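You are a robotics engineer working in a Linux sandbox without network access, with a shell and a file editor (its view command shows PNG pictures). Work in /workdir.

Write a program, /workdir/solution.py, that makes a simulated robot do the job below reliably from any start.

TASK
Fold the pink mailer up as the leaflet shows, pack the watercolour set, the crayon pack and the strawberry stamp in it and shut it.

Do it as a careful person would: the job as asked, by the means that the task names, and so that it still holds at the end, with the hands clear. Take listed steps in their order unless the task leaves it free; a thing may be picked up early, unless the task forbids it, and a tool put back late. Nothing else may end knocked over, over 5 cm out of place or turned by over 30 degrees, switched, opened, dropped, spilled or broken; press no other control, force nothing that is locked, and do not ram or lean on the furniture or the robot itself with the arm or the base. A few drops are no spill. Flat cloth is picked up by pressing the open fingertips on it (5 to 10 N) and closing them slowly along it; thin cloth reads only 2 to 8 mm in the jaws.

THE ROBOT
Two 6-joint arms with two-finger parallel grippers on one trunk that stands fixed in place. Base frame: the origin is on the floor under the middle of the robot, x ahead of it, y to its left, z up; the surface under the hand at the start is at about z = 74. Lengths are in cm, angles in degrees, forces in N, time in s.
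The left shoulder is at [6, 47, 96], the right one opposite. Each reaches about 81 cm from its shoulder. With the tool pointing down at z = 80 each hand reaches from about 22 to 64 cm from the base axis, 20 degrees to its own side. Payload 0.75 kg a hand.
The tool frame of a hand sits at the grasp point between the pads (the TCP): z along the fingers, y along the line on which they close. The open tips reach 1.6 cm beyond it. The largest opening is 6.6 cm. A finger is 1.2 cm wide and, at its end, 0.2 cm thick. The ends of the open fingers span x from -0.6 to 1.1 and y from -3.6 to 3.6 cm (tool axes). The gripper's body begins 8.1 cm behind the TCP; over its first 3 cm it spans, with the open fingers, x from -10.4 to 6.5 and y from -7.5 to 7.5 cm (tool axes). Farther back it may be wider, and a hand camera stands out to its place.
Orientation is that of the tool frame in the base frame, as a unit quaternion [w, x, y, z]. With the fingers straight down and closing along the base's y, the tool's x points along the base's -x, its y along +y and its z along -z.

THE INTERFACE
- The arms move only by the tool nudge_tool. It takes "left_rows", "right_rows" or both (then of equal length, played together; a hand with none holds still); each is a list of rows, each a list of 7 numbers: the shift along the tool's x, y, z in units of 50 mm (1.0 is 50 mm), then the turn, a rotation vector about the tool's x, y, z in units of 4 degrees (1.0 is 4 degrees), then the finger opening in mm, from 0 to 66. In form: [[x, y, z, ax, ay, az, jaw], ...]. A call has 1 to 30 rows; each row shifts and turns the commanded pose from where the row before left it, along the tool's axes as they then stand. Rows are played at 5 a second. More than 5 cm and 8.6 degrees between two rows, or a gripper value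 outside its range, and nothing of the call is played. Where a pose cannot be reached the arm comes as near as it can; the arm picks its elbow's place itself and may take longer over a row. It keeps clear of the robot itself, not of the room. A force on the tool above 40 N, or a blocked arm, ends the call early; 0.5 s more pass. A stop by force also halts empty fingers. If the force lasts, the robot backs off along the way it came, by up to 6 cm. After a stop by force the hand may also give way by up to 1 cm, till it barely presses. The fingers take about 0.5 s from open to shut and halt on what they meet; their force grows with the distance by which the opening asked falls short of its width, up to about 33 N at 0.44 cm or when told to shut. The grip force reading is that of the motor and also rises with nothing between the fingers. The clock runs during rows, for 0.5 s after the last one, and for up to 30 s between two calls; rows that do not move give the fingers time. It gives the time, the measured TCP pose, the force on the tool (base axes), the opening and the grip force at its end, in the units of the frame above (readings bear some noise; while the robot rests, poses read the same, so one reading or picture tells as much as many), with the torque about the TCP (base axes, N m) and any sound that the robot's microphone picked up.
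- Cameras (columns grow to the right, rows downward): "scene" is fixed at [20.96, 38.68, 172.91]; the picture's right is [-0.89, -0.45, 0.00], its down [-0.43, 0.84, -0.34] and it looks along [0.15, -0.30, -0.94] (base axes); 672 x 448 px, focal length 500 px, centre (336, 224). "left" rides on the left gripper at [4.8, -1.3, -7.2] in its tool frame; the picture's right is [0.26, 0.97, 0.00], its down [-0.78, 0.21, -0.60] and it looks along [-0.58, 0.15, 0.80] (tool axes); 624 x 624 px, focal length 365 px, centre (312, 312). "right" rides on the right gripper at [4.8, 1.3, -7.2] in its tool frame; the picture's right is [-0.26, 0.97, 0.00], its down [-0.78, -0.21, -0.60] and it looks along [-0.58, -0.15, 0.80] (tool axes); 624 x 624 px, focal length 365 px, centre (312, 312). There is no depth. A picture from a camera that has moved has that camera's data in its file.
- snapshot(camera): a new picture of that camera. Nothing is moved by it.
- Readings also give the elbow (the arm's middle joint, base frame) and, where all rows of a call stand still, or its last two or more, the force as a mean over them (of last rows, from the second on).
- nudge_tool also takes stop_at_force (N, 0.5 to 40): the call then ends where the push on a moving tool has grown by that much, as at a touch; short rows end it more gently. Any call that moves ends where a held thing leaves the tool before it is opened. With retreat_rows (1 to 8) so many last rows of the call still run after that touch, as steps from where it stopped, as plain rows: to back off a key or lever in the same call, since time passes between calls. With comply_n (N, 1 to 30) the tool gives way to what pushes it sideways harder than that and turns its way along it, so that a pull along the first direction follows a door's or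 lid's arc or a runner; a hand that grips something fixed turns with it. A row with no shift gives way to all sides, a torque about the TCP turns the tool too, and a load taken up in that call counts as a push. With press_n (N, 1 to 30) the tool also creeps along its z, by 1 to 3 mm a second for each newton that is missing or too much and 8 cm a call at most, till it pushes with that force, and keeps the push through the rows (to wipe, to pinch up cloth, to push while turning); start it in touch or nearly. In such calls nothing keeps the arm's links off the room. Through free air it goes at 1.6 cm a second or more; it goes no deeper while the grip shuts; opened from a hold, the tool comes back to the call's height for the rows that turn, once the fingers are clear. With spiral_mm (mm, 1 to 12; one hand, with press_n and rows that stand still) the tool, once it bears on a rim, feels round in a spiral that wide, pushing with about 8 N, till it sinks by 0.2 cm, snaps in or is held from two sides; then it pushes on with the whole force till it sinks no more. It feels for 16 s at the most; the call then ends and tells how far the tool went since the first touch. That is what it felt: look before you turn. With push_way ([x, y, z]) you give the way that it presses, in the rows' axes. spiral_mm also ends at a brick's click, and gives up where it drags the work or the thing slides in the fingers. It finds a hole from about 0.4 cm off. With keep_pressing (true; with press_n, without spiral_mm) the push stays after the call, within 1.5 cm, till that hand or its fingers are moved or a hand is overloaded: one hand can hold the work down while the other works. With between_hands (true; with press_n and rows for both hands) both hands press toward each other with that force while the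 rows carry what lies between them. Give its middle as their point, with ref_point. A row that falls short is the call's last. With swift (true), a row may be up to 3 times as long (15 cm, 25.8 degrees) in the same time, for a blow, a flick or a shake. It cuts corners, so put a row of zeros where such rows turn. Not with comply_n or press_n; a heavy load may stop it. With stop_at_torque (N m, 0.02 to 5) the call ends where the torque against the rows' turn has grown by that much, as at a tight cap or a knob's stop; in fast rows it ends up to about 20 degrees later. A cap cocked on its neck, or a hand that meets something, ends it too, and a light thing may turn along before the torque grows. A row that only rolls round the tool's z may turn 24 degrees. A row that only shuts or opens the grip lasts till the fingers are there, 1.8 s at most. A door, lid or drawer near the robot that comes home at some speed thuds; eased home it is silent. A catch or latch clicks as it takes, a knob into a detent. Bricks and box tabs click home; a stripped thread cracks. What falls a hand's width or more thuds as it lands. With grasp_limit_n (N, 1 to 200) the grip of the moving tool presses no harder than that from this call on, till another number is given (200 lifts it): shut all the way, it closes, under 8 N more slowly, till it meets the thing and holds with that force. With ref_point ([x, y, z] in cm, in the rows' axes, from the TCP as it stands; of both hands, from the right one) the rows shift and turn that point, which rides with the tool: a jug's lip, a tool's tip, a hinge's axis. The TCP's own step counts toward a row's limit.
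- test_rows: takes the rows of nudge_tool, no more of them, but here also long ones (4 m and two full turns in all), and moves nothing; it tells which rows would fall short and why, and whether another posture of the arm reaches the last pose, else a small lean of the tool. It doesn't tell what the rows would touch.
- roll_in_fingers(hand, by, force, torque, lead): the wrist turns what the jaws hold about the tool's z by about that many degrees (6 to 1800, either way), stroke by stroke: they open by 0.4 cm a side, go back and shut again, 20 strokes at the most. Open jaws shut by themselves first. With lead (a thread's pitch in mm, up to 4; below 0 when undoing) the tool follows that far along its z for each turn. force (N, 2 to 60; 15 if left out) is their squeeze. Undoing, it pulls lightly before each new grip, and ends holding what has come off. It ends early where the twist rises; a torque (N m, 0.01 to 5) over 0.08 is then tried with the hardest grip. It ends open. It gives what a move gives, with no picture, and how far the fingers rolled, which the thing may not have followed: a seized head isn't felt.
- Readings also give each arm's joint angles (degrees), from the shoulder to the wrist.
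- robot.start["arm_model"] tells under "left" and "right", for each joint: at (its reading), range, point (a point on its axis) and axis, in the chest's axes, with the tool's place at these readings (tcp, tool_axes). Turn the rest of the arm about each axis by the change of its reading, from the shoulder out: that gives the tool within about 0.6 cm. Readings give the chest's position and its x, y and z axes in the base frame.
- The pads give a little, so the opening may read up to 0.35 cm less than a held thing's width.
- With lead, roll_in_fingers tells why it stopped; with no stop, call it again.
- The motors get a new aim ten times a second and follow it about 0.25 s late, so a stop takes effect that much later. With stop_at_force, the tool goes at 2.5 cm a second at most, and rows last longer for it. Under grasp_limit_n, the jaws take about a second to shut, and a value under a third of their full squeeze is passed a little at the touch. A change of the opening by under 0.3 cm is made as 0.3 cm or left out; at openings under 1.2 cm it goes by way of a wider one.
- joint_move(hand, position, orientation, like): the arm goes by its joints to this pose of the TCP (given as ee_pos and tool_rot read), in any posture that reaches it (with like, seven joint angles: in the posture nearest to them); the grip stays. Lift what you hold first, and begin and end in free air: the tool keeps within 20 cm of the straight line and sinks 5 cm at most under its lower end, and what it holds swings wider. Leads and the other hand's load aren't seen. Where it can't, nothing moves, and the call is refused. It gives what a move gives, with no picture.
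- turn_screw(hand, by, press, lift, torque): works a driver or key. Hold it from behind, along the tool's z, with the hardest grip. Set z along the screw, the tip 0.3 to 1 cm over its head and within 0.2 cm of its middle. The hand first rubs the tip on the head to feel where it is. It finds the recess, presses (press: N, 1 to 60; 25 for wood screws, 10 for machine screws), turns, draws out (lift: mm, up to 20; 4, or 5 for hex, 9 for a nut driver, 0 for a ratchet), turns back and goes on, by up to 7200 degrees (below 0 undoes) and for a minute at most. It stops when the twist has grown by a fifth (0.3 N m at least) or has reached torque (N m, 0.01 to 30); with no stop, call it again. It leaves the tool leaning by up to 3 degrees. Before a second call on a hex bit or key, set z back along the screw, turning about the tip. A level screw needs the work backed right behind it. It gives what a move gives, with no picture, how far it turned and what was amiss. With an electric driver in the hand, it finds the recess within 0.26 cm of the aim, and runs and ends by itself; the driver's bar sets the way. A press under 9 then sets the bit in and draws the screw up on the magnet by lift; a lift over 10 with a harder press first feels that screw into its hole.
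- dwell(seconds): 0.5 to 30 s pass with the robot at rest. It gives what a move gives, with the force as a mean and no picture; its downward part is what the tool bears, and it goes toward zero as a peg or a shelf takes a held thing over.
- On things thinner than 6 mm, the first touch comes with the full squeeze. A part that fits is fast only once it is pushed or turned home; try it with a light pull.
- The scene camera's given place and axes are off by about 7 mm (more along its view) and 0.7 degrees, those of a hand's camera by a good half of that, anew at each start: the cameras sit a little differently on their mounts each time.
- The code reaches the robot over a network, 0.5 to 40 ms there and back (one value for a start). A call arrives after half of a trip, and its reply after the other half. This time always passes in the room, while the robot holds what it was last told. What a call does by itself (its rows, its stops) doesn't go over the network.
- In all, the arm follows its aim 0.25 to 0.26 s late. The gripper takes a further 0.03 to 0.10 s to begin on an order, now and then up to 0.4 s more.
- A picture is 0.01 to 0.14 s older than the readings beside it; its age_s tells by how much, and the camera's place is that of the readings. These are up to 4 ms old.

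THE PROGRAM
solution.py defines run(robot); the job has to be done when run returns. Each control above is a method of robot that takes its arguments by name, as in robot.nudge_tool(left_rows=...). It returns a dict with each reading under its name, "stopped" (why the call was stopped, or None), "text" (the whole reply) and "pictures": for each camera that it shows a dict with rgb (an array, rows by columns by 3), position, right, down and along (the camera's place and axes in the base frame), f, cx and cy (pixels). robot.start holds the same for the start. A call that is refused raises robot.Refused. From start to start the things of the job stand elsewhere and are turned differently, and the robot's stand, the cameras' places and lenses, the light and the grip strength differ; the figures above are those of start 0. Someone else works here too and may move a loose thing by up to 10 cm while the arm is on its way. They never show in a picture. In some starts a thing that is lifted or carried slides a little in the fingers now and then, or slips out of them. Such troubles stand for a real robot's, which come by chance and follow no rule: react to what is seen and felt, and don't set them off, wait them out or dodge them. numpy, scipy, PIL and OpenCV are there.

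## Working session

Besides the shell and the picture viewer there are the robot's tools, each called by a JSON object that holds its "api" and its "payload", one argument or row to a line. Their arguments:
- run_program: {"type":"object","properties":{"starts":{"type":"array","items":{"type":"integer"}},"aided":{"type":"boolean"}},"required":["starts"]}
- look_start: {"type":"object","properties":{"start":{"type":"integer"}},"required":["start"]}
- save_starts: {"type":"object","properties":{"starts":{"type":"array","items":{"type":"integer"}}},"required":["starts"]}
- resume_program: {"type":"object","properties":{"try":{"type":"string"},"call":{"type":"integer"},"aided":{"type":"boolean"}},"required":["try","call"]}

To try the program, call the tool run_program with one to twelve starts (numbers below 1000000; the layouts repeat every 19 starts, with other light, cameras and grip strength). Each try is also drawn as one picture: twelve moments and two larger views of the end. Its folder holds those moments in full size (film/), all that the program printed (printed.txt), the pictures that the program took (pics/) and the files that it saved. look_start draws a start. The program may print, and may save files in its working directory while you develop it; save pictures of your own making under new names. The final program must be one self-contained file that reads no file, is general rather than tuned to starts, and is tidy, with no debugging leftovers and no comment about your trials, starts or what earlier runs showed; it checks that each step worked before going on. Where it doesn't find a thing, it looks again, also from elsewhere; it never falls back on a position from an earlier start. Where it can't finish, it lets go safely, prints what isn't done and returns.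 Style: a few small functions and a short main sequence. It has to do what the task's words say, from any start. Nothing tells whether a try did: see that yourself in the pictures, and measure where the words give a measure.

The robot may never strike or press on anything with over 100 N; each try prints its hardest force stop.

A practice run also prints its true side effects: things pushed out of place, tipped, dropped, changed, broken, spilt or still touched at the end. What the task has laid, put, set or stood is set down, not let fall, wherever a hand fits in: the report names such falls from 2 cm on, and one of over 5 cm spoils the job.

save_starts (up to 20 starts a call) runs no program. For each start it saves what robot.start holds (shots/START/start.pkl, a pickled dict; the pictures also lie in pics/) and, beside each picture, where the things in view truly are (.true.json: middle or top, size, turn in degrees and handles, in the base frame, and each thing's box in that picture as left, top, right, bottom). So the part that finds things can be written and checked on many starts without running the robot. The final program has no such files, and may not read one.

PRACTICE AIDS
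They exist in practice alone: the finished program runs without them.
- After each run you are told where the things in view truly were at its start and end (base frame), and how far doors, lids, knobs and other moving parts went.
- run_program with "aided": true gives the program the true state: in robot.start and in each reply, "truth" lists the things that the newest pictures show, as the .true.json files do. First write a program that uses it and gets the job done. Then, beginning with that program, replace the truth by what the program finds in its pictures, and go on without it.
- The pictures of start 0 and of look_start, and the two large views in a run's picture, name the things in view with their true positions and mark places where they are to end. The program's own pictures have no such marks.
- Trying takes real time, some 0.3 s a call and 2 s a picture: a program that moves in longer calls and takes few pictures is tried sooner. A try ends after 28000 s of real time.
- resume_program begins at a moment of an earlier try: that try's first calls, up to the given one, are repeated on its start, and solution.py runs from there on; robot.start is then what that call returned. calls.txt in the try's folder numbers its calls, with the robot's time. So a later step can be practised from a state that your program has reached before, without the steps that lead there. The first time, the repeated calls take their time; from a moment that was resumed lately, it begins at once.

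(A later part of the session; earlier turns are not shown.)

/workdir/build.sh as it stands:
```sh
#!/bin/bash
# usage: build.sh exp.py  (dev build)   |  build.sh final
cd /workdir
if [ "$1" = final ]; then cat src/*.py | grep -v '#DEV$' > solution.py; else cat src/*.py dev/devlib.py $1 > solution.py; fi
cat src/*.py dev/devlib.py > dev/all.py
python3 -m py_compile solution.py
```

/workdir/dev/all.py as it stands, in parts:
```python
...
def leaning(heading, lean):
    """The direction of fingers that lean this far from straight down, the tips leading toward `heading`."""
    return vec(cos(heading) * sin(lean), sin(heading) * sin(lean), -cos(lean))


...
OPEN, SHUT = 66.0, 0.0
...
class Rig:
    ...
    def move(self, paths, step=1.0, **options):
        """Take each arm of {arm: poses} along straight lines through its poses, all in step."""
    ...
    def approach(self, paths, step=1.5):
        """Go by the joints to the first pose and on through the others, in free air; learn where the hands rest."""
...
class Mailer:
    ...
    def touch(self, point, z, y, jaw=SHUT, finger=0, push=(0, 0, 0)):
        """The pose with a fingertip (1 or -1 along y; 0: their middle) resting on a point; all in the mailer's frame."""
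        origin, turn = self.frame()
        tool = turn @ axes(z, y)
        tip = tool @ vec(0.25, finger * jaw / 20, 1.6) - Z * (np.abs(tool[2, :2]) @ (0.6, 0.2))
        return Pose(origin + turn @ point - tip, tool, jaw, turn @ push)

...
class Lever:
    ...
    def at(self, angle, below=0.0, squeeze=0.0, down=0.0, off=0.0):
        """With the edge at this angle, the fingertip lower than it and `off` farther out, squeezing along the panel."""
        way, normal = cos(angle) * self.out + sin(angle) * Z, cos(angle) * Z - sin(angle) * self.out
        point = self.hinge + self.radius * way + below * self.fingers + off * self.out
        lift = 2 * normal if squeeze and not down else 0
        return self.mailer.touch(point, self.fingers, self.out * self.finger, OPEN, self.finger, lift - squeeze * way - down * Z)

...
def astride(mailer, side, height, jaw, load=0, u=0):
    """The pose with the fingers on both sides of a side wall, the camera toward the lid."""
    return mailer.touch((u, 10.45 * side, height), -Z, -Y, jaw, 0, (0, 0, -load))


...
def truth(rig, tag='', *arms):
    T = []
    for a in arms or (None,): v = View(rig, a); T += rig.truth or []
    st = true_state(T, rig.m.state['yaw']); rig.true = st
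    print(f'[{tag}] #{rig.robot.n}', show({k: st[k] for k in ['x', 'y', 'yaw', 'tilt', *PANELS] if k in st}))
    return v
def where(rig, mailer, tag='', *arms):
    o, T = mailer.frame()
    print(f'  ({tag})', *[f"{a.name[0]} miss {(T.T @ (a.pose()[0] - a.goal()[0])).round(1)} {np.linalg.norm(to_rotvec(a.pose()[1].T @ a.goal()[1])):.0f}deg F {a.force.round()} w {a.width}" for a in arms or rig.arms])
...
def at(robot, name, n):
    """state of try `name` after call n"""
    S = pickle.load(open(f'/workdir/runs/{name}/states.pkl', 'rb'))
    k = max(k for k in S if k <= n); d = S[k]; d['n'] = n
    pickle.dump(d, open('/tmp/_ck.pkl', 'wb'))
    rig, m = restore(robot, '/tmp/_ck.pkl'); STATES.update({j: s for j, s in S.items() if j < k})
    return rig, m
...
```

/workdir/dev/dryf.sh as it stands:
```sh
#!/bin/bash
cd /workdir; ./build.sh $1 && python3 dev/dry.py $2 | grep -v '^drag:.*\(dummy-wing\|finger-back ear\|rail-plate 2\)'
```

{"api": "resume_program", "payload": {
  "try": "047_start5",
  "call": 247,
  "aided": true
}}

```text
start 5: the program ran to its end; ended at 760 s after 27 calls; force stops 0; side effects: none; picture: runs/053_start5/film.png
truly, at the start (base frame, cm): pink mailer middle [31.0, 2.2, 74.1], turned -102.0 degrees; watercolour set middle [52.5, -29.1, 75.7], turned -86.0 degrees; pink mailer inside top [31.4, 2.2, 74.3], turned -102.0 degrees; crayon pack middle [43.7, -30.0, 75.7], turned -81.0 degrees; strawberry stamp middle [61.2, -28.2, 75.8], turned -79.0 degrees; pink mailer back wall middle [40.9, 0.1, 74.1], turned to -0.0 degrees (shut 90.0, open 0.0); pink mailer left outer wall middle [34.1, 16.2, 74.1], turned to 0.0 degrees (shut 90.0, open 0.0); pink mailer left back ear middle [43.6, 13.3, 74.1], turned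 to 0.0 degrees (shut 90.0, open 0.0); pink mailer front wall middle [21.2, 4.4, 74.1], turned to 0.0 degrees (shut 90.0, open 0.0); pink mailer left wall top middle [34.8, 19.8, 74.1], turned to 0.0 degrees (shut 90.0, open 0.0); pink mailer lid middle [50.5, -2.0, 74.1], turned to 0.0 degrees (shut 90.0, open 0.0); pink mailer right outer wall middle [28.0, -11.7, 74.1], turned to 0.0 degrees (shut 90.0, open 0.0); pink mailer right back ear middle [37.9, -13.1, 74.1], turned to 0.0 degrees (shut 90.0, open 0.0); pink mailer left front ear middle [24.2, 17.5, 74.1], turned to -0.0 degrees (shut 90.0, open 0.0); pink mailer left lid wing middle [53.2, 10.0, 74.1], turned to 0.0 degrees (shut 90.0, open 0.0); pink mailer left inner wall middle [35.6, 23.4, 74.1], turned to 0.0 degrees (shut 90.0, open 0.0)
truly, at the end (base frame, cm): watercolour set middle [52.5, -29.1, 75.7], turned -86.0 degrees; crayon pack middle [43.7, -30.0, 75.7], turned -81.0 degrees; strawberry stamp middle [61.2, -28.2, 75.8], turned -79.0 degrees; pink mailer right wall top middle [41.7, -31.3, 85.3], turned to 32.2 degrees (shut 90.0, open 0.0); pink mailer right outer wall middle [45.2, -31.9, 84.5], turned to 52.8 degrees (shut 90.0, open 0.0); pink mailer right lid wing middle [34.3, -36.8, 76.6], turned to 0.0 degrees (shut 90.0, open 0.0); pink mailer right inner wall middle [41.5, -34.8, 85.3], turned to 71.0 degrees (shut 90.0, open 0.0); prize board middle [52.5, -29.1, 74.4], turned -84.0 degrees; pink mailer right front ear middle [46.2, -34.1, 88.5], turned to 82.4 degrees (shut 90.0, open 0.0); pink mailer back wall middle [48.5, -43.6, 75.7], turned to 73.2 degrees (shut 90.0, open 0.0); pink mailer lid middle [39.6, -47.8, 75.3], turned to 3.8 degrees (shut 90.0, open 0.0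); pink mailer front wall middle [51.9, -43.8, 90.1], turned to 81.4 degrees (shut 90.0, open 0.0); pink mailer tuck flap middle [31.0, -51.9, 75.1], turned to 0.0 degrees (shut 90.0, open 0.0)
truly, parts that move: pink mailer back wall turns from 90 (shut) to 0 (open) degrees: -0 at the start, -0 to 83.2 on the way, 73.2 at the end; pink mailer left outer wall turns from 90 (shut) to 0 (open) degrees: 0 at the start, 0 to 0.1 on the way, 0 at the end; pink mailer left back ear turns from 90 (shut) to 0 (open) degrees: 0 at the start, 0 to 80.7 on the way, 80 at the end; pink mailer front wall turns from 90 (shut) to 0 (open) degrees: 0 at the start, 0 to 87.6 on the way, 81.4 at the end; pink mailer left wall top turns from 90 (shut) to 0 (open) degrees: 0 at the start, 0 to 0.6 on the way, 0.6 at the end; pink mailer lid turns from 90 (shut) to 0 (open) degrees: 0 at the start, 0 to 3.8 on the way, 3.8 at the end; pink mailer right outer wall turns from 90 (shut) to 0 (open) degrees: 0 at the start, 0 to 90.4 on the way, 52.8 at the end; pink mailer right back ear turns from 90 (shut) to 0 (open) degrees: 0 at the start, 0 to 90.1 on the way, 83.7 at the end
[rolling] #252 x=34.1 y=12.3 yaw=-2 front=87 back=83 lid=3 Lfe=86 Lbe=80 Lw=22 Rfe=90 Rbe=90 Ro=90 Rt=31 Ri=38
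[shut] #255 x=34.1 y=12.3 yaw=-2 front=88 back=83 lid=3 Lfe=86 Lbe=81 Lw=22 Rfe=90 Rbe=90 Ro=90 Rt=61 Ri=119
  (10.8) r miss [-0.   0.1  0.1] 0deg F [-10. -20.   4.] w 0.86
[drag 12] #259 x=33.9 y=11.9 yaw=-2 front=88 back=83 lid=4 Lfe=85 Lbe=80 Rfe=90 Rbe=90 Ro=90 Rt=62 Ri=117
  (11.6) r miss [-0.3 -0.3 -1.1] 1deg F [ 6. 12. 18.] w 0.89
[open] #262 x=32.4 y=10.9 yaw=1 tilt=41 front=83 back=83 lid=3 Lfe=85 Lbe=80 Rfe=89 Rbe=89 Ro=89 Rt=47 Ri=107
[pressed] #264 x=33.4 y=12.2 yaw=-2 tilt=37 front=83 back=83 lid=3 Lfe=85 Rfe=90 Rbe=90 Ro=90 Rt=60 Ri=120
  return _methods._mean(a, axis=axis, dtype=dtype,
  ret = ret.dtype.type(ret / rcount)
[look] #267 x=33.7 y=11.8 yaw=-3 front=90 back=90 lid=4 Lfe=86 Lbe=80 Lw=22 Rfe=90 Rbe=90 Ro=90 Rt=90 Ri=90 n=0 e=nan | true x=48.5 y=-51.8 yaw=-177 tilt=33 front=83 back=83 lid=3 Lfe=85 Lbe=80 Rbe=90 Ro=90 Rt=60 Ri=120
  () r miss [-0.6 -0.9 -1.8] 3deg F [1. 2. 4.] w 0.0
[look] #272 x=35.0 y=0.0 yaw=0 front=90 back=90 lid=4 Lfe=86 Lbe=80 Lw=22 Rfe=90 Rbe=90 Ro=90 Rt=90 Ri=90 n=0 e=nan | true x=53.2 y=-42.2 yaw=-154 tilt=78 front=81 back=73 lid=4 Rfe=82 Rbe=84 Ro=53 Rt=32 Ri=71
[end] #274 x=53.2 y=-42.2 yaw=-154 tilt=78 front=81 back=73 lid=4 Rfe=82 Ro=53 Rt=32 Ri=71
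```

```bash
cd /workdir; grep -h '^\[' runs/047_start5/printed.txt | cut -c1-170; grep -h '^\[' runs/048_start5/printed.txt | cut -c1-170;  sed -n '236,250p' runs/047_start5/calls.txt | cut -c1-100
```

```text
[squared] #247 x=34.0 y=12.4 yaw=-2 front=87 back=83 lid=4 Lfe=85 Lbe=80 Lw=22 Ro=50 Ri=18
[roll 4] #251 x=34.0 y=12.3 yaw=-2 front=87 back=83 lid=3 Lfe=86 Lbe=80 Lw=22 Rfe=89 Rbe=89 Ro=87 Ri=18
[roll 6] #253 x=34.1 y=12.3 yaw=-2 front=87 back=83 lid=3 Lfe=86 Lbe=80 Lw=22 Rfe=90 Rbe=90 Ro=90 Rt=31 Ri=38
[roll 8] #255 x=34.1 y=12.3 yaw=-2 front=88 back=83 lid=3 Lfe=86 Lbe=80 Lw=22 Rfe=90 Rbe=91 Ro=90 Rt=70 Ri=42
[roll 4] #251 x=34.0 y=12.3 yaw=-2 front=88 back=83 lid=3 Lfe=86 Lbe=80 Lw=22 Rfe=89 Rbe=89 Ro=88 Ri=18
[roll 6] #253 x=34.1 y=12.3 yaw=-2 front=88 back=83 lid=3 Lfe=86 Lbe=80 Lw=22 Rfe=90 Rbe=90 Ro=90 Rt=32 Ri=38
[roll 8] #255 x=34.1 y=12.3 yaw=-2 front=88 back=83 lid=3 Lfe=86 Lbe=80 Lw=22 Rfe=90 Rbe=90 Ro=90 Rt=65 Ri=48
[roll 10] #258 x=34.1 y=12.4 yaw=-2 tilt=3 front=88 back=84 lid=4 Lfe=84 Lbe=78 Lw=22 Lo=3 Rfe=90 Rbe=89 Ro=89 Rt=66 Ri=93
[roll 11] #260 x=34.0 y=12.3 yaw=-2 tilt=3 front=88 back=84 lid=3 Lfe=83 Lbe=76 Lw=22 Lo=3 Rfe=90 Rbe=90 Ro=90 Rt=66 Ri=106
[shut] #262 x=34.0 y=12.3 yaw=-2 front=88 back=84 lid=4 Lfe=82 Lbe=76 Lw=22 Lo=3 Rfe=90 Rbe=90 Ro=90 Rt=67 Ri=113
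[end] #268 x=34.0 y=12.3 yaw=-2 front=87 back=79 lid=3 Lfe=79 Lbe=72 Lw=22
236 670.8 s dwell
237 670.8 s snapshot
238 675.2 s nudge_tool
239 675.2 s snapshot
240 675.3 s snapshot
241 679.7 s nudge_tool
242 685.1 s nudge_tool
243 691.8 s nudge_tool
244 693.6 s nudge_tool
245 696.0 s nudge_tool
246 696.0 s snapshot
247 696.0 s snapshot
248 697.8 s nudge_tool
249 699.4 s nudge_tool
250 705.2 s nudge_tool
```

```bash
cd /workdir; cat > dev/e23.py <<'E'
def run(robot):
    rig, m = at(robot, '047_start5', 247)
    left, right = rig.arms
    def across(height, jaw, load=0):
        return m.touch((0, 8.6, height), leaning(-90, 72), X, jaw, 0, (0, 0, -load))
    rig.move({left: [across(5.3, 22, 8)]}, 0.3); truth(rig, 'sq22', left, None); where(rig, m, '', left)
    rig.move({left: [across(4.8, 13, 8)]}, 0.3); truth(rig, 'sq13', left, None); where(rig, m, '', left)
    arm = right; s = -1
    path = [(24, 15, 18, 66), (22, 8, 20, 66), (17, 9, 22, 66), (13, 10.2, 26, 66), (10.3, 10.5, 26, 66),
            (8.4, 10.1, 26, 66), (6.8, 8.6, 26, 66), (6.2, 6.7, 26, 58), (6.5, 5.1, 22, 49), (7.3, 3.7, 14, 38),
            (8.5, 2.8, 5, 25), (9.6, 2.6, 0, 17)]
    poses = [m.touch((0, v * s, w), leaning(-90 * s, lean), -Y, jaw, s) for v, w, lean, jaw in path]
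    rig.approach({arm: poses[:2]})
    rig.move({arm: poses[2:9]}, 0.5); truth(rig, 'p8', arm)
    rig.move({arm: poses[9:]}, 0.5); truth(rig, 'p11', arm); where(rig, m, '', arm)
    rig.move({arm: [astride(m, s, 2.6, 10)] * 4}); truth(rig, 'j10', arm); where(rig, m, rig.reply.get('right_finger_force'), arm)
    rig.move({arm: [astride(m, s, 1.0, 10)]}, 0.3); truth(rig, 'down', arm); where(rig, m, rig.reply.get('right_finger_force'), arm)
    rig.move({arm: [astride(m, s, 1.0, 30)] * 3}); truth(rig, 'open', arm); where(rig, m, '', arm)
E
dev/dryf.sh dev/e23.py | head -1
```

```text
dry ok; least margin (2, '', 'left', 6, array([  12.,   39.,  129.,   94.,   71., -169.]))
```

{"api": "resume_program", "payload": {
  "try": "047_start5",
  "call": 247,
  "aided": true
}}

```text
start 5: the program crashed; ended at 700 s after 6 calls; force stops 1, the hardest at 40 N; side effects: prize left back ear is still touched; picture: runs/054_start5/film.png
truly, at the start (base frame, cm): pink mailer middle [31.0, 2.2, 74.1], turned -102.0 degrees; watercolour set middle [52.5, -29.1, 75.7], turned -86.0 degrees; pink mailer inside top [31.4, 2.2, 74.3], turned -102.0 degrees; crayon pack middle [43.7, -30.0, 75.7], turned -81.0 degrees; strawberry stamp middle [61.2, -28.2, 75.8], turned -79.0 degrees; pink mailer back wall middle [40.9, 0.1, 74.1], turned to -0.0 degrees (shut 90.0, open 0.0); pink mailer left outer wall middle [34.1, 16.2, 74.1], turned to 0.0 degrees (shut 90.0, open 0.0); pink mailer left back ear middle [43.6, 13.3, 74.1], turned to 0.0 degrees (shut 90.0, open 0.0); pink mailer front wall middle [21.2, 4.4, 74.1], turned to 0.0 degrees (shut 90.0, open 0.0); pink mailer left wall top middle [34.8, 19.8, 74.1], turned to 0.0 degrees (shut 90.0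, open 0.0); pink mailer lid middle [50.5, -2.0, 74.1], turned to 0.0 degrees (shut 90.0, open 0.0); pink mailer right outer wall middle [28.0, -11.7, 74.1], turned to 0.0 degrees (shut 90.0, open 0.0); pink mailer right back ear middle [37.9, -13.1, 74.1], turned to 0.0 degrees (shut 90.0, open 0.0); pink mailer left front ear middle [24.2, 17.5, 74.1], turned to -0.0 degrees (shut 90.0, open 0.0); pink mailer left lid wing middle [53.2, 10.0, 74.1], turned to 0.0 degrees (shut 90.0, open 0.0); pink mailer left inner wall middle [35.6, 23.4, 74.1], turned to 0.0 degrees (shut 90.0, open 0.0)
truly, at the end (base frame, cm): pink mailer middle [34.1, 12.3, 74.1], turned -92.0 degrees; watercolour set middle [52.5, -29.1, 75.7], turned -86.0 degrees; pink mailer inside top [34.5, 12.3, 74.3], turned -92.0 degrees; crayon pack middle [43.7, -30.0, 75.7], turned -81.0 degrees; strawberry stamp middle [61.2, -28.2, 75.8], turned -79.0 degrees; pink mailer left front ear middle [30.6, 23.2, 77.6], turned to 85.9 degrees (shut 90.0, open 0.0); pink mailer left back ear middle [38.5, 23.2, 77.7], turned to 80.6 degrees (shut 90.0, open 0.0); pink mailer left outer wall middle [34.6, 26.6, 74.2], turned to 0.1 degrees (shut 90.0, open 0.0); pink mailer left lid wing middle [41.1, 24.1, 87.5], turned to 22.3 degrees (shut 90.0, open 0.0); pink mailer left wall top middle [34.7, 30.3, 74.2], turned to 0.6 degrees (shut 90.0, open 0.0); pink mailer right lid wing middle [41.2, -0.2, 87.5], turned to 0.1 degrees (shut 90.0, open 0.0); pink mailer back wall middle [41.1, 12.1, 77.5], turned to 84.0 degrees (shut 90.0, open 0.0); pink mailer front wall middle [27.2, 12.6, 77.5], turned to 86.5 degrees (shut 90.0, open 0.0); pink mailer right inner wall middle [33.4, -4.6, 82.9], turned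 to 17.8 degrees (shut 90.0, open 0.0); pink mailer left inner wall middle [34.9, 34.0, 74.2], turned to 0.1 degrees (shut 90.0, open 0.0); pink mailer lid middle [41.6, 12.1, 87.4], turned to 4.1 degrees (shut 90.0, open 0.0)
truly, parts that move: pink mailer back wall turns from 90 (shut) to 0 (open) degrees: -0 at the start, -0 to 88.4 on the way, 84 at the end; pink mailer left outer wall turns from 90 (shut) to 0 (open) degrees: 0 at the start, 0 to 0.2 on the way, 0.1 at the end; pink mailer left back ear turns from 90 (shut) to 0 (open) degrees: 0 at the start, 0 to 80.7 on the way, 80.6 at the end; pink mailer front wall turns from 90 (shut) to 0 (open) degrees: 0 at the start, 0 to 91.7 on the way, 86.5 at the end; pink mailer left wall top turns from 90 (shut) to 0 (open) degrees: 0 at the start, 0 to 0.6 on the way, 0.6 at the end; pink mailer lid turns from 90 (shut) to 0 (open) degrees: 0 at the start, 0 to 4.1 on the way, 4.1 at the end; pink mailer right outer wall turns from 90 (shut) to 0 (open) degrees: 0 at the start, 0 to 0 on the way, 0 at the end; pink mailer right back ear turns from 90 (shut) to 0 (open) degrees: 0 at the start, 0 to 0 on the way, 0 at the end
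[sq22] #250 x=34.0 y=12.3 yaw=-2 front=92 back=88 lid=4 Lfe=85 Lbe=80 Lw=22 Ri=18
  () l miss [ 0.1 -0.   0.3] 1deg F [-12.   4.  31.] w 1.78
STOP stopped in row 2 (left hand): the force on the tool passed its limit at 40 N (the readings
  aligned left [-0.1 -0.  -0. ] 699.1 None
  aligned right [0.  0.  0.1] 699.9 None
Traceback (most recent call last):
  File "solution.py", line 1037, in run
    rig.move({left: [across(4.8, 13, 8)]}, 0.3); truth(rig, 'sq13', left, None); where(rig, m, '', left)
    ~~~~~~~~^^^^^^^^^^^^^^^^^^^^^^^^^^^^^^^^^^^
  File "solution.py", line 266, in move
    self.play(tracks, **options)
    ~~~~~~~~~^^^^^^^^^^^^^^^^^^^
  File "solution.py", line 1008, in _play2
    _save(self); r = _play(self, tracks, **o); _save(self); return r
                     ~~~~~^^^^^^^^^^^^^^^^^^^
  File "solution.py", line 246, in play
    raise Trouble(stop)
<run_path>.Trouble: stopped in row 2 (left hand): the force on the tool passed its limit at 40 N (the readings are from after the stop); the commanded pose is now the measured one
```

```bash
cd /workdir; sed -i "/sq13/d; s/across(5.3, 22, 8)/across(5.5, 22, 6)/" dev/e23.py; dev/dryf.sh dev/e23.py | head -1
```

```text
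dry ok; least margin (3, '', 'left', 6, array([  12.,   38.,  129.,   93.,   71., -168.]))
```

{"api": "resume_program", "payload": {
  "try": "047_start5",
  "call": 247,
  "aided": true
}}

```text
start 5: the program ran to its end; ended at 717 s after 16 calls; force stops 0; side effects: prize right inner is still touched; prize left front ear is still touched; prize left back ear is still touched; picture: runs/055_start5/film.png
truly, at the start (base frame, cm): pink mailer middle [31.0, 2.2, 74.1], turned -102.0 degrees; watercolour set middle [52.5, -29.1, 75.7], turned -86.0 degrees; pink mailer inside top [31.4, 2.2, 74.3], turned -102.0 degrees; crayon pack middle [43.7, -30.0, 75.7], turned -81.0 degrees; strawberry stamp middle [61.2, -28.2, 75.8], turned -79.0 degrees; pink mailer back wall middle [40.9, 0.1, 74.1], turned to -0.0 degrees (shut 90.0, open 0.0); pink mailer left outer wall middle [34.1, 16.2, 74.1], turned to 0.0 degrees (shut 90.0, open 0.0); pink mailer left back ear middle [43.6, 13.3, 74.1], turned to 0.0 degrees (shut 90.0, open 0.0); pink mailer front wall middle [21.2, 4.4, 74.1], turned to 0.0 degrees (shut 90.0, open 0.0); pink mailer left wall top middle [34.8, 19.8, 74.1], turned to 0.0 degrees (shut 90.0, open 0.0); pink mailer lid middle [50.5, -2.0, 74.1], turned to 0.0 degrees (shut 90.0, open 0.0); pink mailer right outer wall middle [28.0, -11.7, 74.1], turned to 0.0 degrees (shut 90.0, open 0.0); pink mailer right back ear middle [37.9, -13.1, 74.1], turned to 0.0 degrees (shut 90.0, open 0.0); pink mailer left front ear middle [24.2, 17.5, 74.1], turned to -0.0 degrees (shut 90.0, open 0.0); pink mailer left lid wing middle [53.2, 10.0, 74.1], turned to 0.0 degrees (shut 90.0, open 0.0); pink mailer left inner wall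 middle [35.6, 23.4, 74.1], turned to 0.0 degrees (shut 90.0, open 0.0)
truly, at the end (base frame, cm): pink mailer middle [34.1, 12.3, 74.1], turned -92.0 degrees; watercolour set middle [52.5, -29.1, 75.7], turned -86.0 degrees; pink mailer inside top [34.5, 12.3, 74.3], turned -92.0 degrees; crayon pack middle [43.7, -30.0, 75.7], turned -81.0 degrees; strawberry stamp middle [61.2, -28.2, 75.8], turned -79.0 degrees; pink mailer right inner wall middle [33.7, 3.2, 77.7], turned to 64.2 degrees (shut 90.0, open 0.0); pink mailer right outer wall middle [33.7, 1.5, 77.6], turned to 89.2 degrees (shut 90.0, open 0.0); pink mailer right wall top middle [33.7, 1.8, 80.9], turned to 97.6 degrees (shut 90.0, open 0.0); pink mailer right back ear middle [37.4, 1.7, 77.5], turned to 89.5 degrees (shut 90.0, open 0.0); pink mailer left front ear middle [30.9, 23.2, 77.4], turned to 85.8 degrees (shut 90.0, open 0.0); pink mailer left back ear middle [38.3, 23.2, 77.5], turned to 80.2 degrees (shut 90.0, open 0.0); pink mailer left outer wall middle [34.6, 26.6, 74.2], turned to 0.1 degrees (shut 90.0, open 0.0); pink mailer left lid wing middle [40.2, 24.2, 87.5], turned to 22.3 degrees (shut 90.0, open 0.0); pink mailer front wall middle [27.5, 12.6, 77.5], turned to 91.1 degrees (shut 90.0, open 0.0); pink mailer back wall middle [40.8, 12.1, 77.6], turned to 88.1 degrees (shut 90.0, open 0.0); pink mailer right lid wing middle [40.3, -0.2, 87.6], turned to 0.1 degrees (shut 90.0, open 0.0)
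truly, parts that move: pink mailer back wall turns from 90 (shut) to 0 (open) degrees: -0 at the start, -0 to 88.1 on the way, 88.1 at the end; pink mailer left outer wall turns from 90 (shut) to 0 (open) degrees: 0 at the start, 0 to 0.1 on the way, 0.1 at the end; pink mailer left back ear turns from 90 (shut) to 0 (open) degrees: 0 at the start, 0 to 80.4 on the way, 80.2 at the end; pink mailer front wall turns from 90 (shut) to 0 (open) degrees: 0 at the start, 0 to 91.1 on the way, 91.1 at the end; pink mailer left wall top turns from 90 (shut) to 0 (open) degrees: 0 at the start, 0 to 0.6 on the way, 0.6 at the end; pink mailer lid turns from 90 (shut) to 0 (open) degrees: 0 at the start, 0 to 3.9 on the way, 3.9 at the end; pink mailer right outer wall turns from 90 (shut) to 0 (open) degrees: 0 at the start, 0 to 90.4 on the way, 89.2 at the end; pink mailer right back ear turns from 90 (shut) to 0 (open) degrees: 0 at the start, 0 to 90 on the way, 89.5 at the end
[sq22] #250 x=34.0 y=12.3 yaw=-2 front=91 back=88 lid=4 Lfe=85 Lbe=80 Lw=22 Ri=18
  () l miss [ 0.1 -0.   0.1] 1deg F [-10.   4.  23.] w 1.88
[p8] #255 x=34.1 y=12.3 yaw=-2 front=91 back=88 lid=4 Lfe=86 Lbe=80 Lw=22 Rfe=90 Rbe=90 Ro=90 Rt=73 Ri=40
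[p11] #257 x=34.1 y=12.3 yaw=-2 front=91 back=88 lid=3 Lfe=86 Lbe=80 Lw=22 Rfe=90 Rbe=90 Ro=90 Rt=99 Ri=61
  () r miss [0.3 0.6 0.7] 2deg F [ -8. -14.   4.] w 2.08
[j10] #259 x=34.1 y=12.3 yaw=-2 front=91 back=88 lid=3 Lfe=86 Lbe=80 Lw=22 Rfe=90 Rbe=90 Ro=90 Rt=99 Ri=62
  (20.2) r miss [0.3 0.7 0.8] 2deg F [-3. -3.  7.] w 2.05
[down] #261 x=34.1 y=12.3 yaw=-2 front=91 back=88 lid=4 Lfe=86 Lbe=80 Lw=22 Rfe=90 Rbe=90 Ro=90 Rt=97 Ri=63
  (20.3) r miss [0.3 0.7 2.3] 2deg F [-2. -5. 25.] w 2.01
[open] #263 x=34.1 y=12.3 yaw=-2 front=91 back=88 lid=4 Lfe=86 Lbe=80 Lw=22 Rfe=90 Rbe=90 Ro=89 Rt=98 Ri=64
  () r miss [0.1 0.6 0.6] 1deg F [ -7. -12.   5.] w 3.1
```

```bash
cd /workdir; cat > dev/e23.py <<'E'
def run(robot):
    rig, m = at(robot, '055_start5', 250)
    left, right = rig.arms
    arm = right; s = -1
    path = [(24, 15, 18, 66), (22, 9, 20, 66), (17, 10.5, 22, 66), (13, 11.8, 26, 66), (10.3, 12.2, 26, 66),
            (7.8, 11.3, 26, 66), (6.3, 9.0, 26, 62), (6.5, 6.9, 20, 50), (7.6, 5.5, 9, 36), (8.8, 5.0, 2, 23), (9.5, 5.0, 0, 16)]
    poses = [m.touch((0, v * s, w), leaning(-90 * s, lean), -Y, jaw, s) for v, w, lean, jaw in path]
    rig.approach({arm: poses[:2]})
    rig.move({arm: poses[2:7]}, 0.5); truth(rig, 'p6', arm)
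    for i in (7, 8, 9, 10):
        rig.move({arm: poses[i:i + 1]}, 0.5); truth(rig, f'p{i}', arm); where(rig, m, rig.reply.get('right_finger_force'), arm)
    rig.move({arm: [astride(m, s, 5.0, 9.7)] * 4}); truth(rig, 'j10', arm); where(rig, m, rig.reply.get('right_finger_force'), arm)
    rig.move({arm: [astride(m, s, 1.5, 9.7, 4)]}, 0.3); truth(rig, 'down', arm); where(rig, m, rig.reply.get('right_finger_force'), arm)
    rig.move({arm: [astride(m, s, 1.5, 30)] * 3}); truth(rig, 'open', arm); where(rig, m, '', arm)
E
dev/dryf.sh dev/e23.py | head -1
```

```text
dry ok; least margin (13, '', 'right', 2, array([  60.,   54.,   59.,    3.,   66., -115.]))
```

{"api": "resume_program", "payload": {
  "try": "055_start5",
  "call": 250,
  "aided": true
}}

```text
start 5: the program ran to its end; ended at 724 s after 21 calls; force stops 0; side effects: prize right side is still touched; prize right inner is still touched; prize left back ear is still touched; picture: runs/056_start5/film.png
truly, at the start (base frame, cm): pink mailer middle [31.0, 2.2, 74.1], turned -102.0 degrees; watercolour set middle [52.5, -29.1, 75.7], turned -86.0 degrees; pink mailer inside top [31.4, 2.2, 74.3], turned -102.0 degrees; crayon pack middle [43.7, -30.0, 75.7], turned -81.0 degrees; strawberry stamp middle [61.2, -28.2, 75.8], turned -79.0 degrees; pink mailer back wall middle [40.9, 0.1, 74.1], turned to -0.0 degrees (shut 90.0, open 0.0); pink mailer left outer wall middle [34.1, 16.2, 74.1], turned to 0.0 degrees (shut 90.0, open 0.0); pink mailer left back ear middle [43.6, 13.3, 74.1], turned to 0.0 degrees (shut 90.0, open 0.0); pink mailer front wall middle [21.2, 4.4, 74.1], turned to 0.0 degrees (shut 90.0, open 0.0); pink mailer left wall top middle [34.8, 19.8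, 74.1], turned to 0.0 degrees (shut 90.0, open 0.0); pink mailer lid middle [50.5, -2.0, 74.1], turned to 0.0 degrees (shut 90.0, open 0.0); pink mailer right outer wall middle [28.0, -11.7, 74.1], turned to 0.0 degrees (shut 90.0, open 0.0); pink mailer right back ear middle [37.9, -13.1, 74.1], turned to 0.0 degrees (shut 90.0, open 0.0); pink mailer left front ear middle [24.2, 17.5, 74.1], turned to -0.0 degrees (shut 90.0, open 0.0); pink mailer left lid wing middle [53.2, 10.0, 74.1], turned to 0.0 degrees (shut 90.0, open 0.0); pink mailer left inner wall middle [35.6, 23.4, 74.1], turned to 0.0 degrees (shut 90.0, open 0.0)
truly, at the end (base frame, cm): pink mailer middle [34.0, 11.1, 74.4], turned -92.0 degrees; watercolour set middle [52.5, -29.1, 75.7], turned -86.0 degrees; pink mailer inside top [34.4, 11.1, 74.6], turned -92.0 degrees; crayon pack middle [43.7, -30.0, 75.7], turned -81.0 degrees; strawberry stamp middle [61.2, -28.2, 75.8], turned -79.0 degrees; pink mailer right outer wall middle [33.5, 0.3, 78.1], turned to 89.6 degrees (shut 90.0, open 0.0); pink mailer right inner wall middle [33.6, 1.9, 78.8], turned to 122.6 degrees (shut 90.0, open 0.0); pink mailer right back ear middle [37.4, 0.5, 78.1], turned to 89.6 degrees (shut 90.0, open 0.0); pink mailer right wall top middle [33.6, 0.6, 81.7], turned to 36.6 degrees (shut 90.0, open 0.0); pink mailer left front ear middle [30.8, 22.1, 77.4], turned to 83.9 degrees (shut 90.0, open 0.0); pink mailer left back ear middle [38.5, 22.3, 77.6], turned to 74.3 degrees (shut 90.0, open 0.0); pink mailer left outer wall middle [34.6, 25.3, 74.2], turned to 1.2 degrees (shut 90.0, open 0.0); pink mailer left lid wing middle [40.7, 23.2, 87.5], turned to 22.3 degrees (shut 90.0, open 0.0); pink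 mailer left wall top middle [34.7, 29.1, 74.2], turned to 0.5 degrees (shut 90.0, open 0.0); pink mailer front wall middle [27.4, 11.5, 77.8], turned to 91.1 degrees (shut 90.0, open 0.0); pink mailer back wall middle [40.9, 10.9, 77.8], turned to 85.7 degrees (shut 90.0, open 0.0)
truly, parts that move: pink mailer back wall turns from 90 (shut) to 0 (open) degrees: -0 at the start, -0 to 88 on the way, 85.7 at the end; pink mailer left outer wall turns from 90 (shut) to 0 (open) degrees: 0 at the start, 0 to 1.2 on the way, 1.2 at the end; pink mailer left back ear turns from 90 (shut) to 0 (open) degrees: 0 at the start, 0 to 80.8 on the way, 74.3 at the end; pink mailer front wall turns from 90 (shut) to 0 (open) degrees: 0 at the start, 0 to 91.1 on the way, 91.1 at the end; pink mailer left wall top turns from 90 (shut) to 0 (open) degrees: 0 at the start, 0 to 0.6 on the way, 0.5 at the end; pink mailer lid turns from 90 (shut) to 0 (open) degrees: 0 at the start, 0 to 3.9 on the way, 3.9 at the end; pink mailer right outer wall turns from 90 (shut) to 0 (open) degrees: 0 at the start, 0 to 90.4 on the way, 89.6 at the end; pink mailer right back ear turns from 90 (shut) to 0 (open) degrees: 0 at the start, 0 to 90.1 on the way, 89.6 at the end
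[p6] #255 x=34.1 y=12.3 yaw=-2 front=91 back=88 lid=4 Lfe=86 Lbe=80 Lw=22 Rfe=90 Rbe=90 Ro=90 Rt=17 Ri=51
[p7] #257 x=34.1 y=12.3 yaw=-2 front=91 back=88 lid=4 Lfe=86 Lbe=80 Lw=22 Rfe=90 Rbe=90 Ro=89 Rt=16 Ri=79
  (0.7) r miss [0.  0.2 0.2] 0deg F [ -8. -15.   2.] w 5.08
[p8] #259 x=34.1 y=12.3 yaw=-2 front=91 back=88 lid=4 Lfe=86 Lbe=80 Lw=22 Rfe=90 Rbe=90 Ro=90 Rt=14 Ri=105
  (0.2) r miss [0.1 0.2 0.3] 1deg F [-10. -17.   3.] w 3.6
[p9] #261 x=34.1 y=12.3 yaw=-2 front=91 back=88 lid=3 Lfe=86 Lbe=80 Lw=22 Rfe=90 Rbe=90 Ro=89 Rt=13 Ri=126
  (0.3) r miss [0.1 0.2 0.3] 1deg F [-11. -19.   4.] w 2.34
STOP stopped in row 1 (right hand): the held thing left the tool; the commanded pose is now the
  aligned left [0. 0. 0.] 716.4 None
  aligned right [0.1 0.  0. ] 717.1 None
[p10] #265 x=34.1 y=12.4 yaw=-2 front=91 back=88 lid=4 Lfe=86 Lbe=81 Lw=22 Rfe=90 Rbe=90 Ro=90 Rt=12 Ri=140
  (4.1) r miss [0.1 0.  0.1] 0deg F [ 3.  4. -1.] w 1.55
[j10] #267 x=33.9 y=11.9 yaw=-3 front=91 back=88 lid=4 Lfe=84 Lbe=75 Lw=22 Rfe=90 Rbe=90 Ro=90 Rt=14 Ri=139
  (13.1) r miss [-0.1  0.   0.4] 0deg F [12. 23. -3.] w 1.49
[down] #269 x=33.9 y=11.8 yaw=-3 front=91 back=88 lid=4 Lfe=84 Lbe=74 Lw=22 Rfe=90 Rbe=90 Ro=90 Rt=54 Ri=123
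  (5.2) r miss [-0.1 -0.3 -0.1] 0deg F [ 4.  6. 11.] w 1.16
[open] #271 x=34.0 y=11.1 yaw=-2 front=91 back=86 lid=4 Lfe=84 Lbe=74 Lw=22 Rfe=90 Rbe=90 Ro=90 Rt=37 Ri=123
  () r miss [ 0.  -0.1  0. ] 0deg F [-2. -4. -9.] w 3.04
```

```bash
cd /workdir; cat > dev/e23.py <<'E'
def run(robot):
    rig, m = at(robot, '055_start5', 250)
    left, right = rig.arms
    arm = right; s = -1
    path = [(24, 15, 18, 66), (22, 8, 20, 66), (17, 9, 22, 66), (13, 10.2, 26, 66), (10.3, 10.5, 26, 66),
            (8.4, 10.1, 26, 66), (6.8, 8.6, 26, 66), (6.0, 6.4, 23, 56), (7.0, 5.1, 14, 42), (8.4, 4.8, 4, 27), (9.5, 4.9, 0, 16)]
    poses = [m.touch((0, v * s, w), leaning(-90 * s, lean), -Y, jaw, s) for v, w, lean, jaw in path]
    rig.approach({arm: poses[:2]})
    rig.move({arm: poses[2:8]}, 0.5); truth(rig, 'p7', arm)
    rig.move({arm: poses[8:]}, 0.5); truth(rig, 'p10', arm); where(rig, m, rig.reply.get('right_finger_force'), arm)
    rig.move({arm: [astride(m, s, 4.9, SHUT)] * 8}, grasp_limit_n=7); truth(rig, 'shut', arm); where(rig, m, rig.reply.get('right_finger_force'), arm)
    rig.move({arm: [astride(m, s, 4.5, SHUT, 11), astride(m, s, 2.5, SHUT, 11)]}, 0.3); truth(rig, 'down', arm); where(rig, m, rig.reply.get('right_finger_force'), arm)
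    rig.move({arm: [astride(m, s, -0.3, SHUT, 11)]}, 0.3); truth(rig, 'down', arm); where(rig, m, rig.reply.get('right_finger_force'), arm)
    rig.move({arm: [astride(m, s, 1.5, SHUT)]}, 0.5); truth(rig, 'eased', arm); where(rig, m, '', arm)
    rig.move({arm: [astride(m, s, 1.5, 36)] * 3}, grasp_limit_n=200); truth(rig, 'open', arm); where(rig, m, '', arm)
E
dev/dryf.sh dev/e23.py | head -1
```

```text
dry ok; least margin (11, '', 'right', 2, array([  60.,   56.,   59.,    3.,   64., -115.]))
```

{"api": "resume_program", "payload": {
  "try": "055_start5",
  "call": 250,
  "aided": true
}}

```text
start 5: the program crashed; ended at 725 s after 17 calls; force stops 1, the hardest at 40 N; side effects: prize is still touched; prize right side is still touched; prize right inner is still touched; prize left back ear is still touched; picture: runs/057_start5/film.png
truly, at the start (base frame, cm): pink mailer middle [31.0, 2.2, 74.1], turned -102.0 degrees; watercolour set middle [52.5, -29.1, 75.7], turned -86.0 degrees; pink mailer inside top [31.4, 2.2, 74.3], turned -102.0 degrees; crayon pack middle [43.7, -30.0, 75.7], turned -81.0 degrees; strawberry stamp middle [61.2, -28.2, 75.8], turned -79.0 degrees; pink mailer back wall middle [40.9, 0.1, 74.1], turned to -0.0 degrees (shut 90.0, open 0.0); pink mailer left outer wall middle [34.1, 16.2, 74.1], turned to 0.0 degrees (shut 90.0, open 0.0); pink mailer left back ear middle [43.6, 13.3, 74.1], turned to 0.0 degrees (shut 90.0, open 0.0); pink mailer front wall middle [21.2, 4.4, 74.1], turned to 0.0 degrees (shut 90.0, open 0.0); pink mailer left wall top middle [34.8, 19.8, 74.1], turned to 0.0 degrees (shut 90.0, open 0.0); pink mailer lid middle [50.5, -2.0, 74.1], turned to 0.0 degrees (shut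 90.0, open 0.0); pink mailer right outer wall middle [28.0, -11.7, 74.1], turned to 0.0 degrees (shut 90.0, open 0.0); pink mailer right back ear middle [37.9, -13.1, 74.1], turned to 0.0 degrees (shut 90.0, open 0.0); pink mailer left front ear middle [24.2, 17.5, 74.1], turned to -0.0 degrees (shut 90.0, open 0.0); pink mailer left lid wing middle [53.2, 10.0, 74.1], turned to 0.0 degrees (shut 90.0, open 0.0); pink mailer left inner wall middle [35.6, 23.4, 74.1], turned to 0.0 degrees (shut 90.0, open 0.0)
truly, at the end (base frame, cm): pink mailer middle [33.6, 11.6, 74.2], turned -94.0 degrees; watercolour set middle [52.5, -29.1, 75.7], turned -86.0 degrees; pink mailer inside top [34.0, 11.5, 74.3], turned -94.0 degrees; crayon pack middle [43.7, -30.0, 75.7], turned -81.0 degrees; strawberry stamp middle [61.2, -28.2, 75.8], turned -79.0 degrees; pink mailer right inner wall middle [33.0, 2.4, 77.7], turned to 65.1 degrees (shut 90.0, open 0.0); pink mailer right outer wall middle [32.9, 0.7, 77.6], turned to 89.2 degrees (shut 90.0, open 0.0); pink mailer right back ear middle [36.6, 0.8, 77.5], turned to 89.6 degrees (shut 90.0, open 0.0); pink mailer right wall top middle [32.9, 1.0, 80.9], turned to 96.9 degrees (shut 90.0, open 0.0); pink mailer left front ear middle [30.6, 23.2, 77.4], turned to 72.9 degrees (shut 90.0, open 0.0); pink mailer left back ear middle [38.3, 23.0, 77.5], turned to 65.9 degrees (shut 90.0, open 0.0); pink mailer left outer wall middle [34.5, 25.8, 74.2], turned to 0.3 degrees (shut 90.0, open 0.0); pink mailer left lid wing middle [39.8, 23.3, 87.5], turned to 22.3 degrees (shut 90.0, open 0.0); pink mailer left wall top middle [34.8, 29.5, 74.2], turned to 0.5 degrees (shut 90.0, open 0.0); pink mailer front wall middle [27.0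, 12.0, 77.5], turned to 91.1 degrees (shut 90.0, open 0.0); pink mailer back wall middle [40.3, 11.1, 77.6], turned to 89.2 degrees (shut 90.0, open 0.0)
truly, parts that move: pink mailer back wall turns from 90 (shut) to 0 (open) degrees: -0 at the start, -0 to 89.3 on the way, 89.2 at the end; pink mailer left outer wall turns from 90 (shut) to 0 (open) degrees: 0 at the start, 0 to 1.9 on the way, 0.3 at the end; pink mailer left back ear turns from 90 (shut) to 0 (open) degrees: 0 at the start, 0 to 80.4 on the way, 65.9 at the end; pink mailer front wall turns from 90 (shut) to 0 (open) degrees: 0 at the start, 0 to 91.2 on the way, 91.1 at the end; pink mailer left wall top turns from 90 (shut) to 0 (open) degrees: 0 at the start, 0 to 0.6 on the way, 0.5 at the end; pink mailer lid turns from 90 (shut) to 0 (open) degrees: 0 at the start, 0 to 3.9 on the way, 3.9 at the end; pink mailer right outer wall turns from 90 (shut) to 0 (open) degrees: 0 at the start, 0 to 90.4 on the way, 89.2 at the end; pink mailer right back ear turns from 90 (shut) to 0 (open) degrees: 0 at the start, 0 to 90 on the way, 89.6 at the end
[p7] #255 x=34.1 y=12.3 yaw=-2 front=91 back=88 lid=4 Lfe=86 Lbe=80 Lw=22 Rfe=90 Rbe=90 Ro=90 Rt=57 Ri=39
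STOP stopped in row 8 (right hand): the held thing left the tool; the commanded pose is now the
  aligned left [ 0. -0.  0.] 713.8 None
  aligned right [ 0. -0. -0.] 714.5 None
[p10] #260 x=33.9 y=12.2 yaw=-3 front=91 back=88 lid=4 Lfe=83 Lbe=76 Lw=22 Rfe=90 Rbe=90 Ro=89 Rt=98 Ri=64
  (17.9) r miss [-0.1  0.2  0.4] 1deg F [14. 27. -5.] w 1.52
[shut] #262 x=33.8 y=12.1 yaw=-4 front=91 back=89 lid=3 Lfe=82 Lbe=74 Lw=22 Rfe=90 Rbe=90 Ro=89 Rt=98 Ri=64
  (6.8) r miss [-0.3  0.3  0.5] 1deg F [13. 26.  1.] w 1.55
[down] #264 x=33.7 y=12.1 yaw=-4 front=91 back=89 lid=3 Lfe=78 Lbe=71 Lw=22 Rfe=90 Rbe=90 Ro=89 Rt=98 Ri=64
  (8.9) r miss [-0.4  0.3  0.5] 1deg F [ 6. 17. 21.] w 2.18
STOP stopped in row 10 (right hand): the force on the tool passed its limit at 40 N (the readin
  aligned left [ 0.1 -0.   0. ] 724.6 None
  aligned right [ 0. -0. -0.] 725.4 None
Traceback (most recent call last):
  File "solution.py", line 1043, in run
    rig.move({arm: [astride(m, s, -0.3, SHUT, 11)]}, 0.3); truth(rig, 'down', arm); where(rig, m, rig.reply.get('right_finger_force'), arm)
    ~~~~~~~~^^^^^^^^^^^^^^^^^^^^^^^^^^^^^^^^^^^^^^^^^^^^^
  File "solution.py", line 266, in move
    self.play(tracks, **options)
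    ~~~~~~~~~^^^^^^^^^^^^^^^^^^^
  File "solution.py", line 1008, in _play2
    _save(self); r = _play(self, tracks, **o); _save(self); return r
                     ~~~~~^^^^^^^^^^^^^^^^^^^
  File "solution.py", line 246, in play
    raise Trouble(stop)
<run_path>.Trouble: stopped in row 10 (right hand): the force on the tool passed its limit at 40 N (the readings are from after the stop); the commanded pose is now the measured one
```

```bash
cd /workdir; python3 - <<'E'
s=open('dev/e23.py').read()
i=s.index("    path = "); j=s.index("    rig.move({arm: [astride(m, s, 4.9, SHUT)]")
s=s[:i]+'''    path = [(24, 15, 18, 66), (22, 9, 20, 66), (17, 10.5, 22, 66), (13, 11.8, 26, 66), (10.3, 12.2, 26, 66),
            (7.8, 11.3, 26, 66), (6.3, 9.0, 26, 62), (6.5, 6.9, 20, 50), (7.5, 5.3, 9, 37), (8.5, 4.5, 2, 26), (9.3, 4.1, 0, 18)]
    poses = [m.touch((0, v * s, w), leaning(-90 * s, lean), -Y, jaw, s) for v, w, lean, jaw in path]
    rig.approach({arm: poses[:2]})
    rig.move({arm: poses[2:9]}, 0.5); truth(rig, 'p8', arm)
    rig.move({arm: poses[9:]}, 0.5); truth(rig, 'p10', arm); where(rig, m, rig.reply.get('right_finger_force'), arm)
'''+s[j:].replace("4.9, SHUT","4.1, SHUT").replace("4.5, SHUT, 11","3.8, SHUT, 11").replace("2.5, SHUT, 11","2.0, SHUT, 11")
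open('dev/e23.py','w').write(s)
E
dev/dryf.sh dev/e23.py | head -1
```

```text
dry ok; least margin (11, '', 'right', 2, array([  60.,   56.,   59.,    3.,   64., -115.]))
```

{"api": "resume_program", "payload": {
  "try": "055_start5",
  "call": 250,
  "aided": true
}}

```text
start 5: the program crashed; ended at 722 s after 14 calls; force stops 1, the hardest at 48 N; side effects: prize is still touched; prize right side is still touched; prize right inner is still touched; prize left front ear is still touched; prize left back ear is still touched; picture: runs/058_start5/film.png
truly, at the start (base frame, cm): pink mailer middle [31.0, 2.2, 74.1], turned -102.0 degrees; watercolour set middle [52.5, -29.1, 75.7], turned -86.0 degrees; pink mailer inside top [31.4, 2.2, 74.3], turned -102.0 degrees; crayon pack middle [43.7, -30.0, 75.7], turned -81.0 degrees; strawberry stamp middle [61.2, -28.2, 75.8], turned -79.0 degrees; pink mailer back wall middle [40.9, 0.1, 74.1], turned to -0.0 degrees (shut 90.0, open 0.0); pink mailer left outer wall middle [34.1, 16.2, 74.1], turned to 0.0 degrees (shut 90.0, open 0.0); pink mailer left back ear middle [43.6, 13.3, 74.1], turned to 0.0 degrees (shut 90.0, open 0.0); pink mailer front wall middle [21.2, 4.4, 74.1], turned to 0.0 degrees (shut 90.0, open 0.0); pink mailer left wall top middle [34.8, 19.8, 74.1], turned to 0.0 degrees (shut 90.0, open 0.0); pink mailer lid middle [50.5, -2.0, 74.1], turned to 0.0 degrees (shut 90.0, open 0.0); pink mailer right outer wall middle [28.0, -11.7, 74.1], turned to 0.0 degrees (shut 90.0, open 0.0); pink mailer right back ear middle [37.9, -13.1, 74.1], turned to 0.0 degrees (shut 90.0, open 0.0); pink mailer left front ear middle [24.2, 17.5, 74.1], turned to -0.0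 degrees (shut 90.0, open 0.0); pink mailer left lid wing middle [53.2, 10.0, 74.1], turned to 0.0 degrees (shut 90.0, open 0.0); pink mailer left inner wall middle [35.6, 23.4, 74.1], turned to 0.0 degrees (shut 90.0, open 0.0)
truly, at the end (base frame, cm): pink mailer middle [34.0, 11.6, 74.2], turned -93.0 degrees; watercolour set middle [52.5, -29.1, 75.7], turned -86.0 degrees; pink mailer inside top [34.4, 11.6, 74.3], turned -93.0 degrees; crayon pack middle [43.7, -30.0, 75.7], turned -81.0 degrees; strawberry stamp middle [61.2, -28.2, 75.8], turned -79.0 degrees; pink mailer right outer wall middle [33.4, 0.8, 77.6], turned to 90.4 degrees (shut 90.0, open 0.0); pink mailer right inner wall middle [33.5, 1.4, 77.9], turned to 119.7 degrees (shut 90.0, open 0.0); pink mailer right back ear middle [37.2, 0.9, 77.5], turned to 90.0 degrees (shut 90.0, open 0.0); pink mailer left front ear middle [30.9, 23.0, 77.4], turned to 76.5 degrees (shut 90.0, open 0.0); pink mailer right wall top middle [33.4, 1.1, 81.1], turned to 59.9 degrees (shut 90.0, open 0.0); pink mailer left back ear middle [38.4, 22.9, 77.5], turned to 70.2 degrees (shut 90.0, open 0.0); pink mailer left outer wall middle [34.7, 25.8, 74.2], turned to 0.1 degrees (shut 90.0, open 0.0); pink mailer left lid wing middle [40.2, 23.4, 87.5], turned to 22.3 degrees (shut 90.0, open 0.0); pink mailer front wall middle [27.4, 11.9, 77.5], turned to 91.3 degrees (shut 90.0, open 0.0); pink mailer back wall middle [40.7, 11.3, 77.6], turned to 88.3 degrees (shut 90.0, open 0.0); pink mailer left inner wall middle [35.0, 33.2, 74.2], turned to 0.1 degrees (shut 90.0, open 0.0)
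truly, parts that move: pink mailer back wall turns from 90 (shut) to 0 (open) degrees: -0 at the start, -0 to 88.3 on the way, 88.3 at the end; pink mailer left outer wall turns from 90 (shut) to 0 (open) degrees: 0 at the start, 0 to 0.2 on the way, 0.1 at the end; pink mailer left back ear turns from 90 (shut) to 0 (open) degrees: 0 at the start, 0 to 80.6 on the way, 70.2 at the end; pink mailer front wall turns from 90 (shut) to 0 (open) degrees: 0 at the start, 0 to 91.3 on the way, 91.3 at the end; pink mailer left wall top turns from 90 (shut) to 0 (open) degrees: 0 at the start, 0 to 0.6 on the way, 0.6 at the end; pink mailer lid turns from 90 (shut) to 0 (open) degrees: 0 at the start, 0 to 3.9 on the way, 3.9 at the end; pink mailer right outer wall turns from 90 (shut) to 0 (open) degrees: 0 at the start, 0 to 90.4 on the way, 90.4 at the end; pink mailer right back ear turns from 90 (shut) to 0 (open) degrees: 0 at the start, 0 to 90 on the way, 90 at the end
[p8] #255 x=34.1 y=12.3 yaw=-2 front=91 back=88 lid=4 Lfe=86 Lbe=80 Lw=22 Rfe=90 Rbe=90 Ro=90 Rt=14 Ri=107
[p10] #257 x=34.1 y=12.4 yaw=-2 front=91 back=88 lid=3 Lfe=86 Lbe=81 Lw=22 Rfe=90 Rbe=90 Ro=90 Rt=12 Ri=140
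  (1.9) r miss [0.2 0.4 0.7] 1deg F [ -9. -18.   4.] w 1.85
[shut] #259 x=34.0 y=12.3 yaw=-3 front=91 back=88 lid=3 Lfe=86 Lbe=80 Lw=22 Rfe=90 Rbe=90 Ro=90 Rt=14 Ri=139
  (6.0) r miss [0.1 0.5 0.7] 1deg F [10. 19. -4.] w 1.78
[down] #261 x=33.9 y=11.5 yaw=-3 front=91 back=88 lid=4 Lfe=76 Lbe=70 Lw=22 Rfe=90 Rbe=90 Ro=90 Rt=59 Ri=121
  (6.6) r miss [-0.8 -0.7 -1.8] 2deg F [-5. -3. 12.] w 0.92
STOP stopped in row 8 (right hand): the force on the tool passed its limit at 48 N (the reading
  aligned left [-0.  0. -0.] 720.9 None
  aligned right [ 0. -0. -0.] 721.6 None
Traceback (most recent call last):
  File "solution.py", line 1043, in run
    rig.move({arm: [astride(m, s, -0.3, SHUT, 11)]}, 0.3); truth(rig, 'down', arm); where(rig, m, rig.reply.get('right_finger_force'), arm)
    ~~~~~~~~^^^^^^^^^^^^^^^^^^^^^^^^^^^^^^^^^^^^^^^^^^^^^
  File "solution.py", line 266, in move
    self.play(tracks, **options)
    ~~~~~~~~~^^^^^^^^^^^^^^^^^^^
  File "solution.py", line 1008, in _play2
    _save(self); r = _play(self, tracks, **o); _save(self); return r
                     ~~~~~^^^^^^^^^^^^^^^^^^^
  File "solution.py", line 246, in play
    raise Trouble(stop)
<run_path>.Trouble: stopped in row 8 (right hand): the force on the tool passed its limit at 48 N (the readings are from after the stop); the commanded pose is now the measured one
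```

```bash
cd /workdir; cat > dev/e24.py <<'E'
def run(robot):
    rig, m = at(robot, '055_start5', 255)
    arm = rig.right; s = -1
    def P(v, w, lean, jaw): return m.touch((0, v * s, w), leaning(-90 * s, lean), -Y, jaw, s)
    def say(tag): truth(rig, tag, arm); where(rig, m, rig.reply.get('right_finger_force'), arm)
    rig.move({arm: [P(6.7, 3.2, 12, 44), P(7.2, 1.6, 3, 39), P(7.3, 0.1, 0, 37)]}, 0.5); say('low')
    for jaw in (24, 16, 10):
        rig.move({arm: [P(11 - jaw / 10, 0.2, 0, jaw)]}, 0.25); say(f'jaw {jaw}')
    rig.move({arm: [astride(m, s, 0.3, SHUT)] * 3}); say('shut')
    rig.move({arm: [astride(m, s, 0.8, 36)] * 3}); say('open')
E
dev/dryf.sh dev/e24.py | head -1
```

```text
dry ok; least margin (9, '', 'right', 2, array([  61.,   58.,   53.,    3.,   67., -114.]))
```

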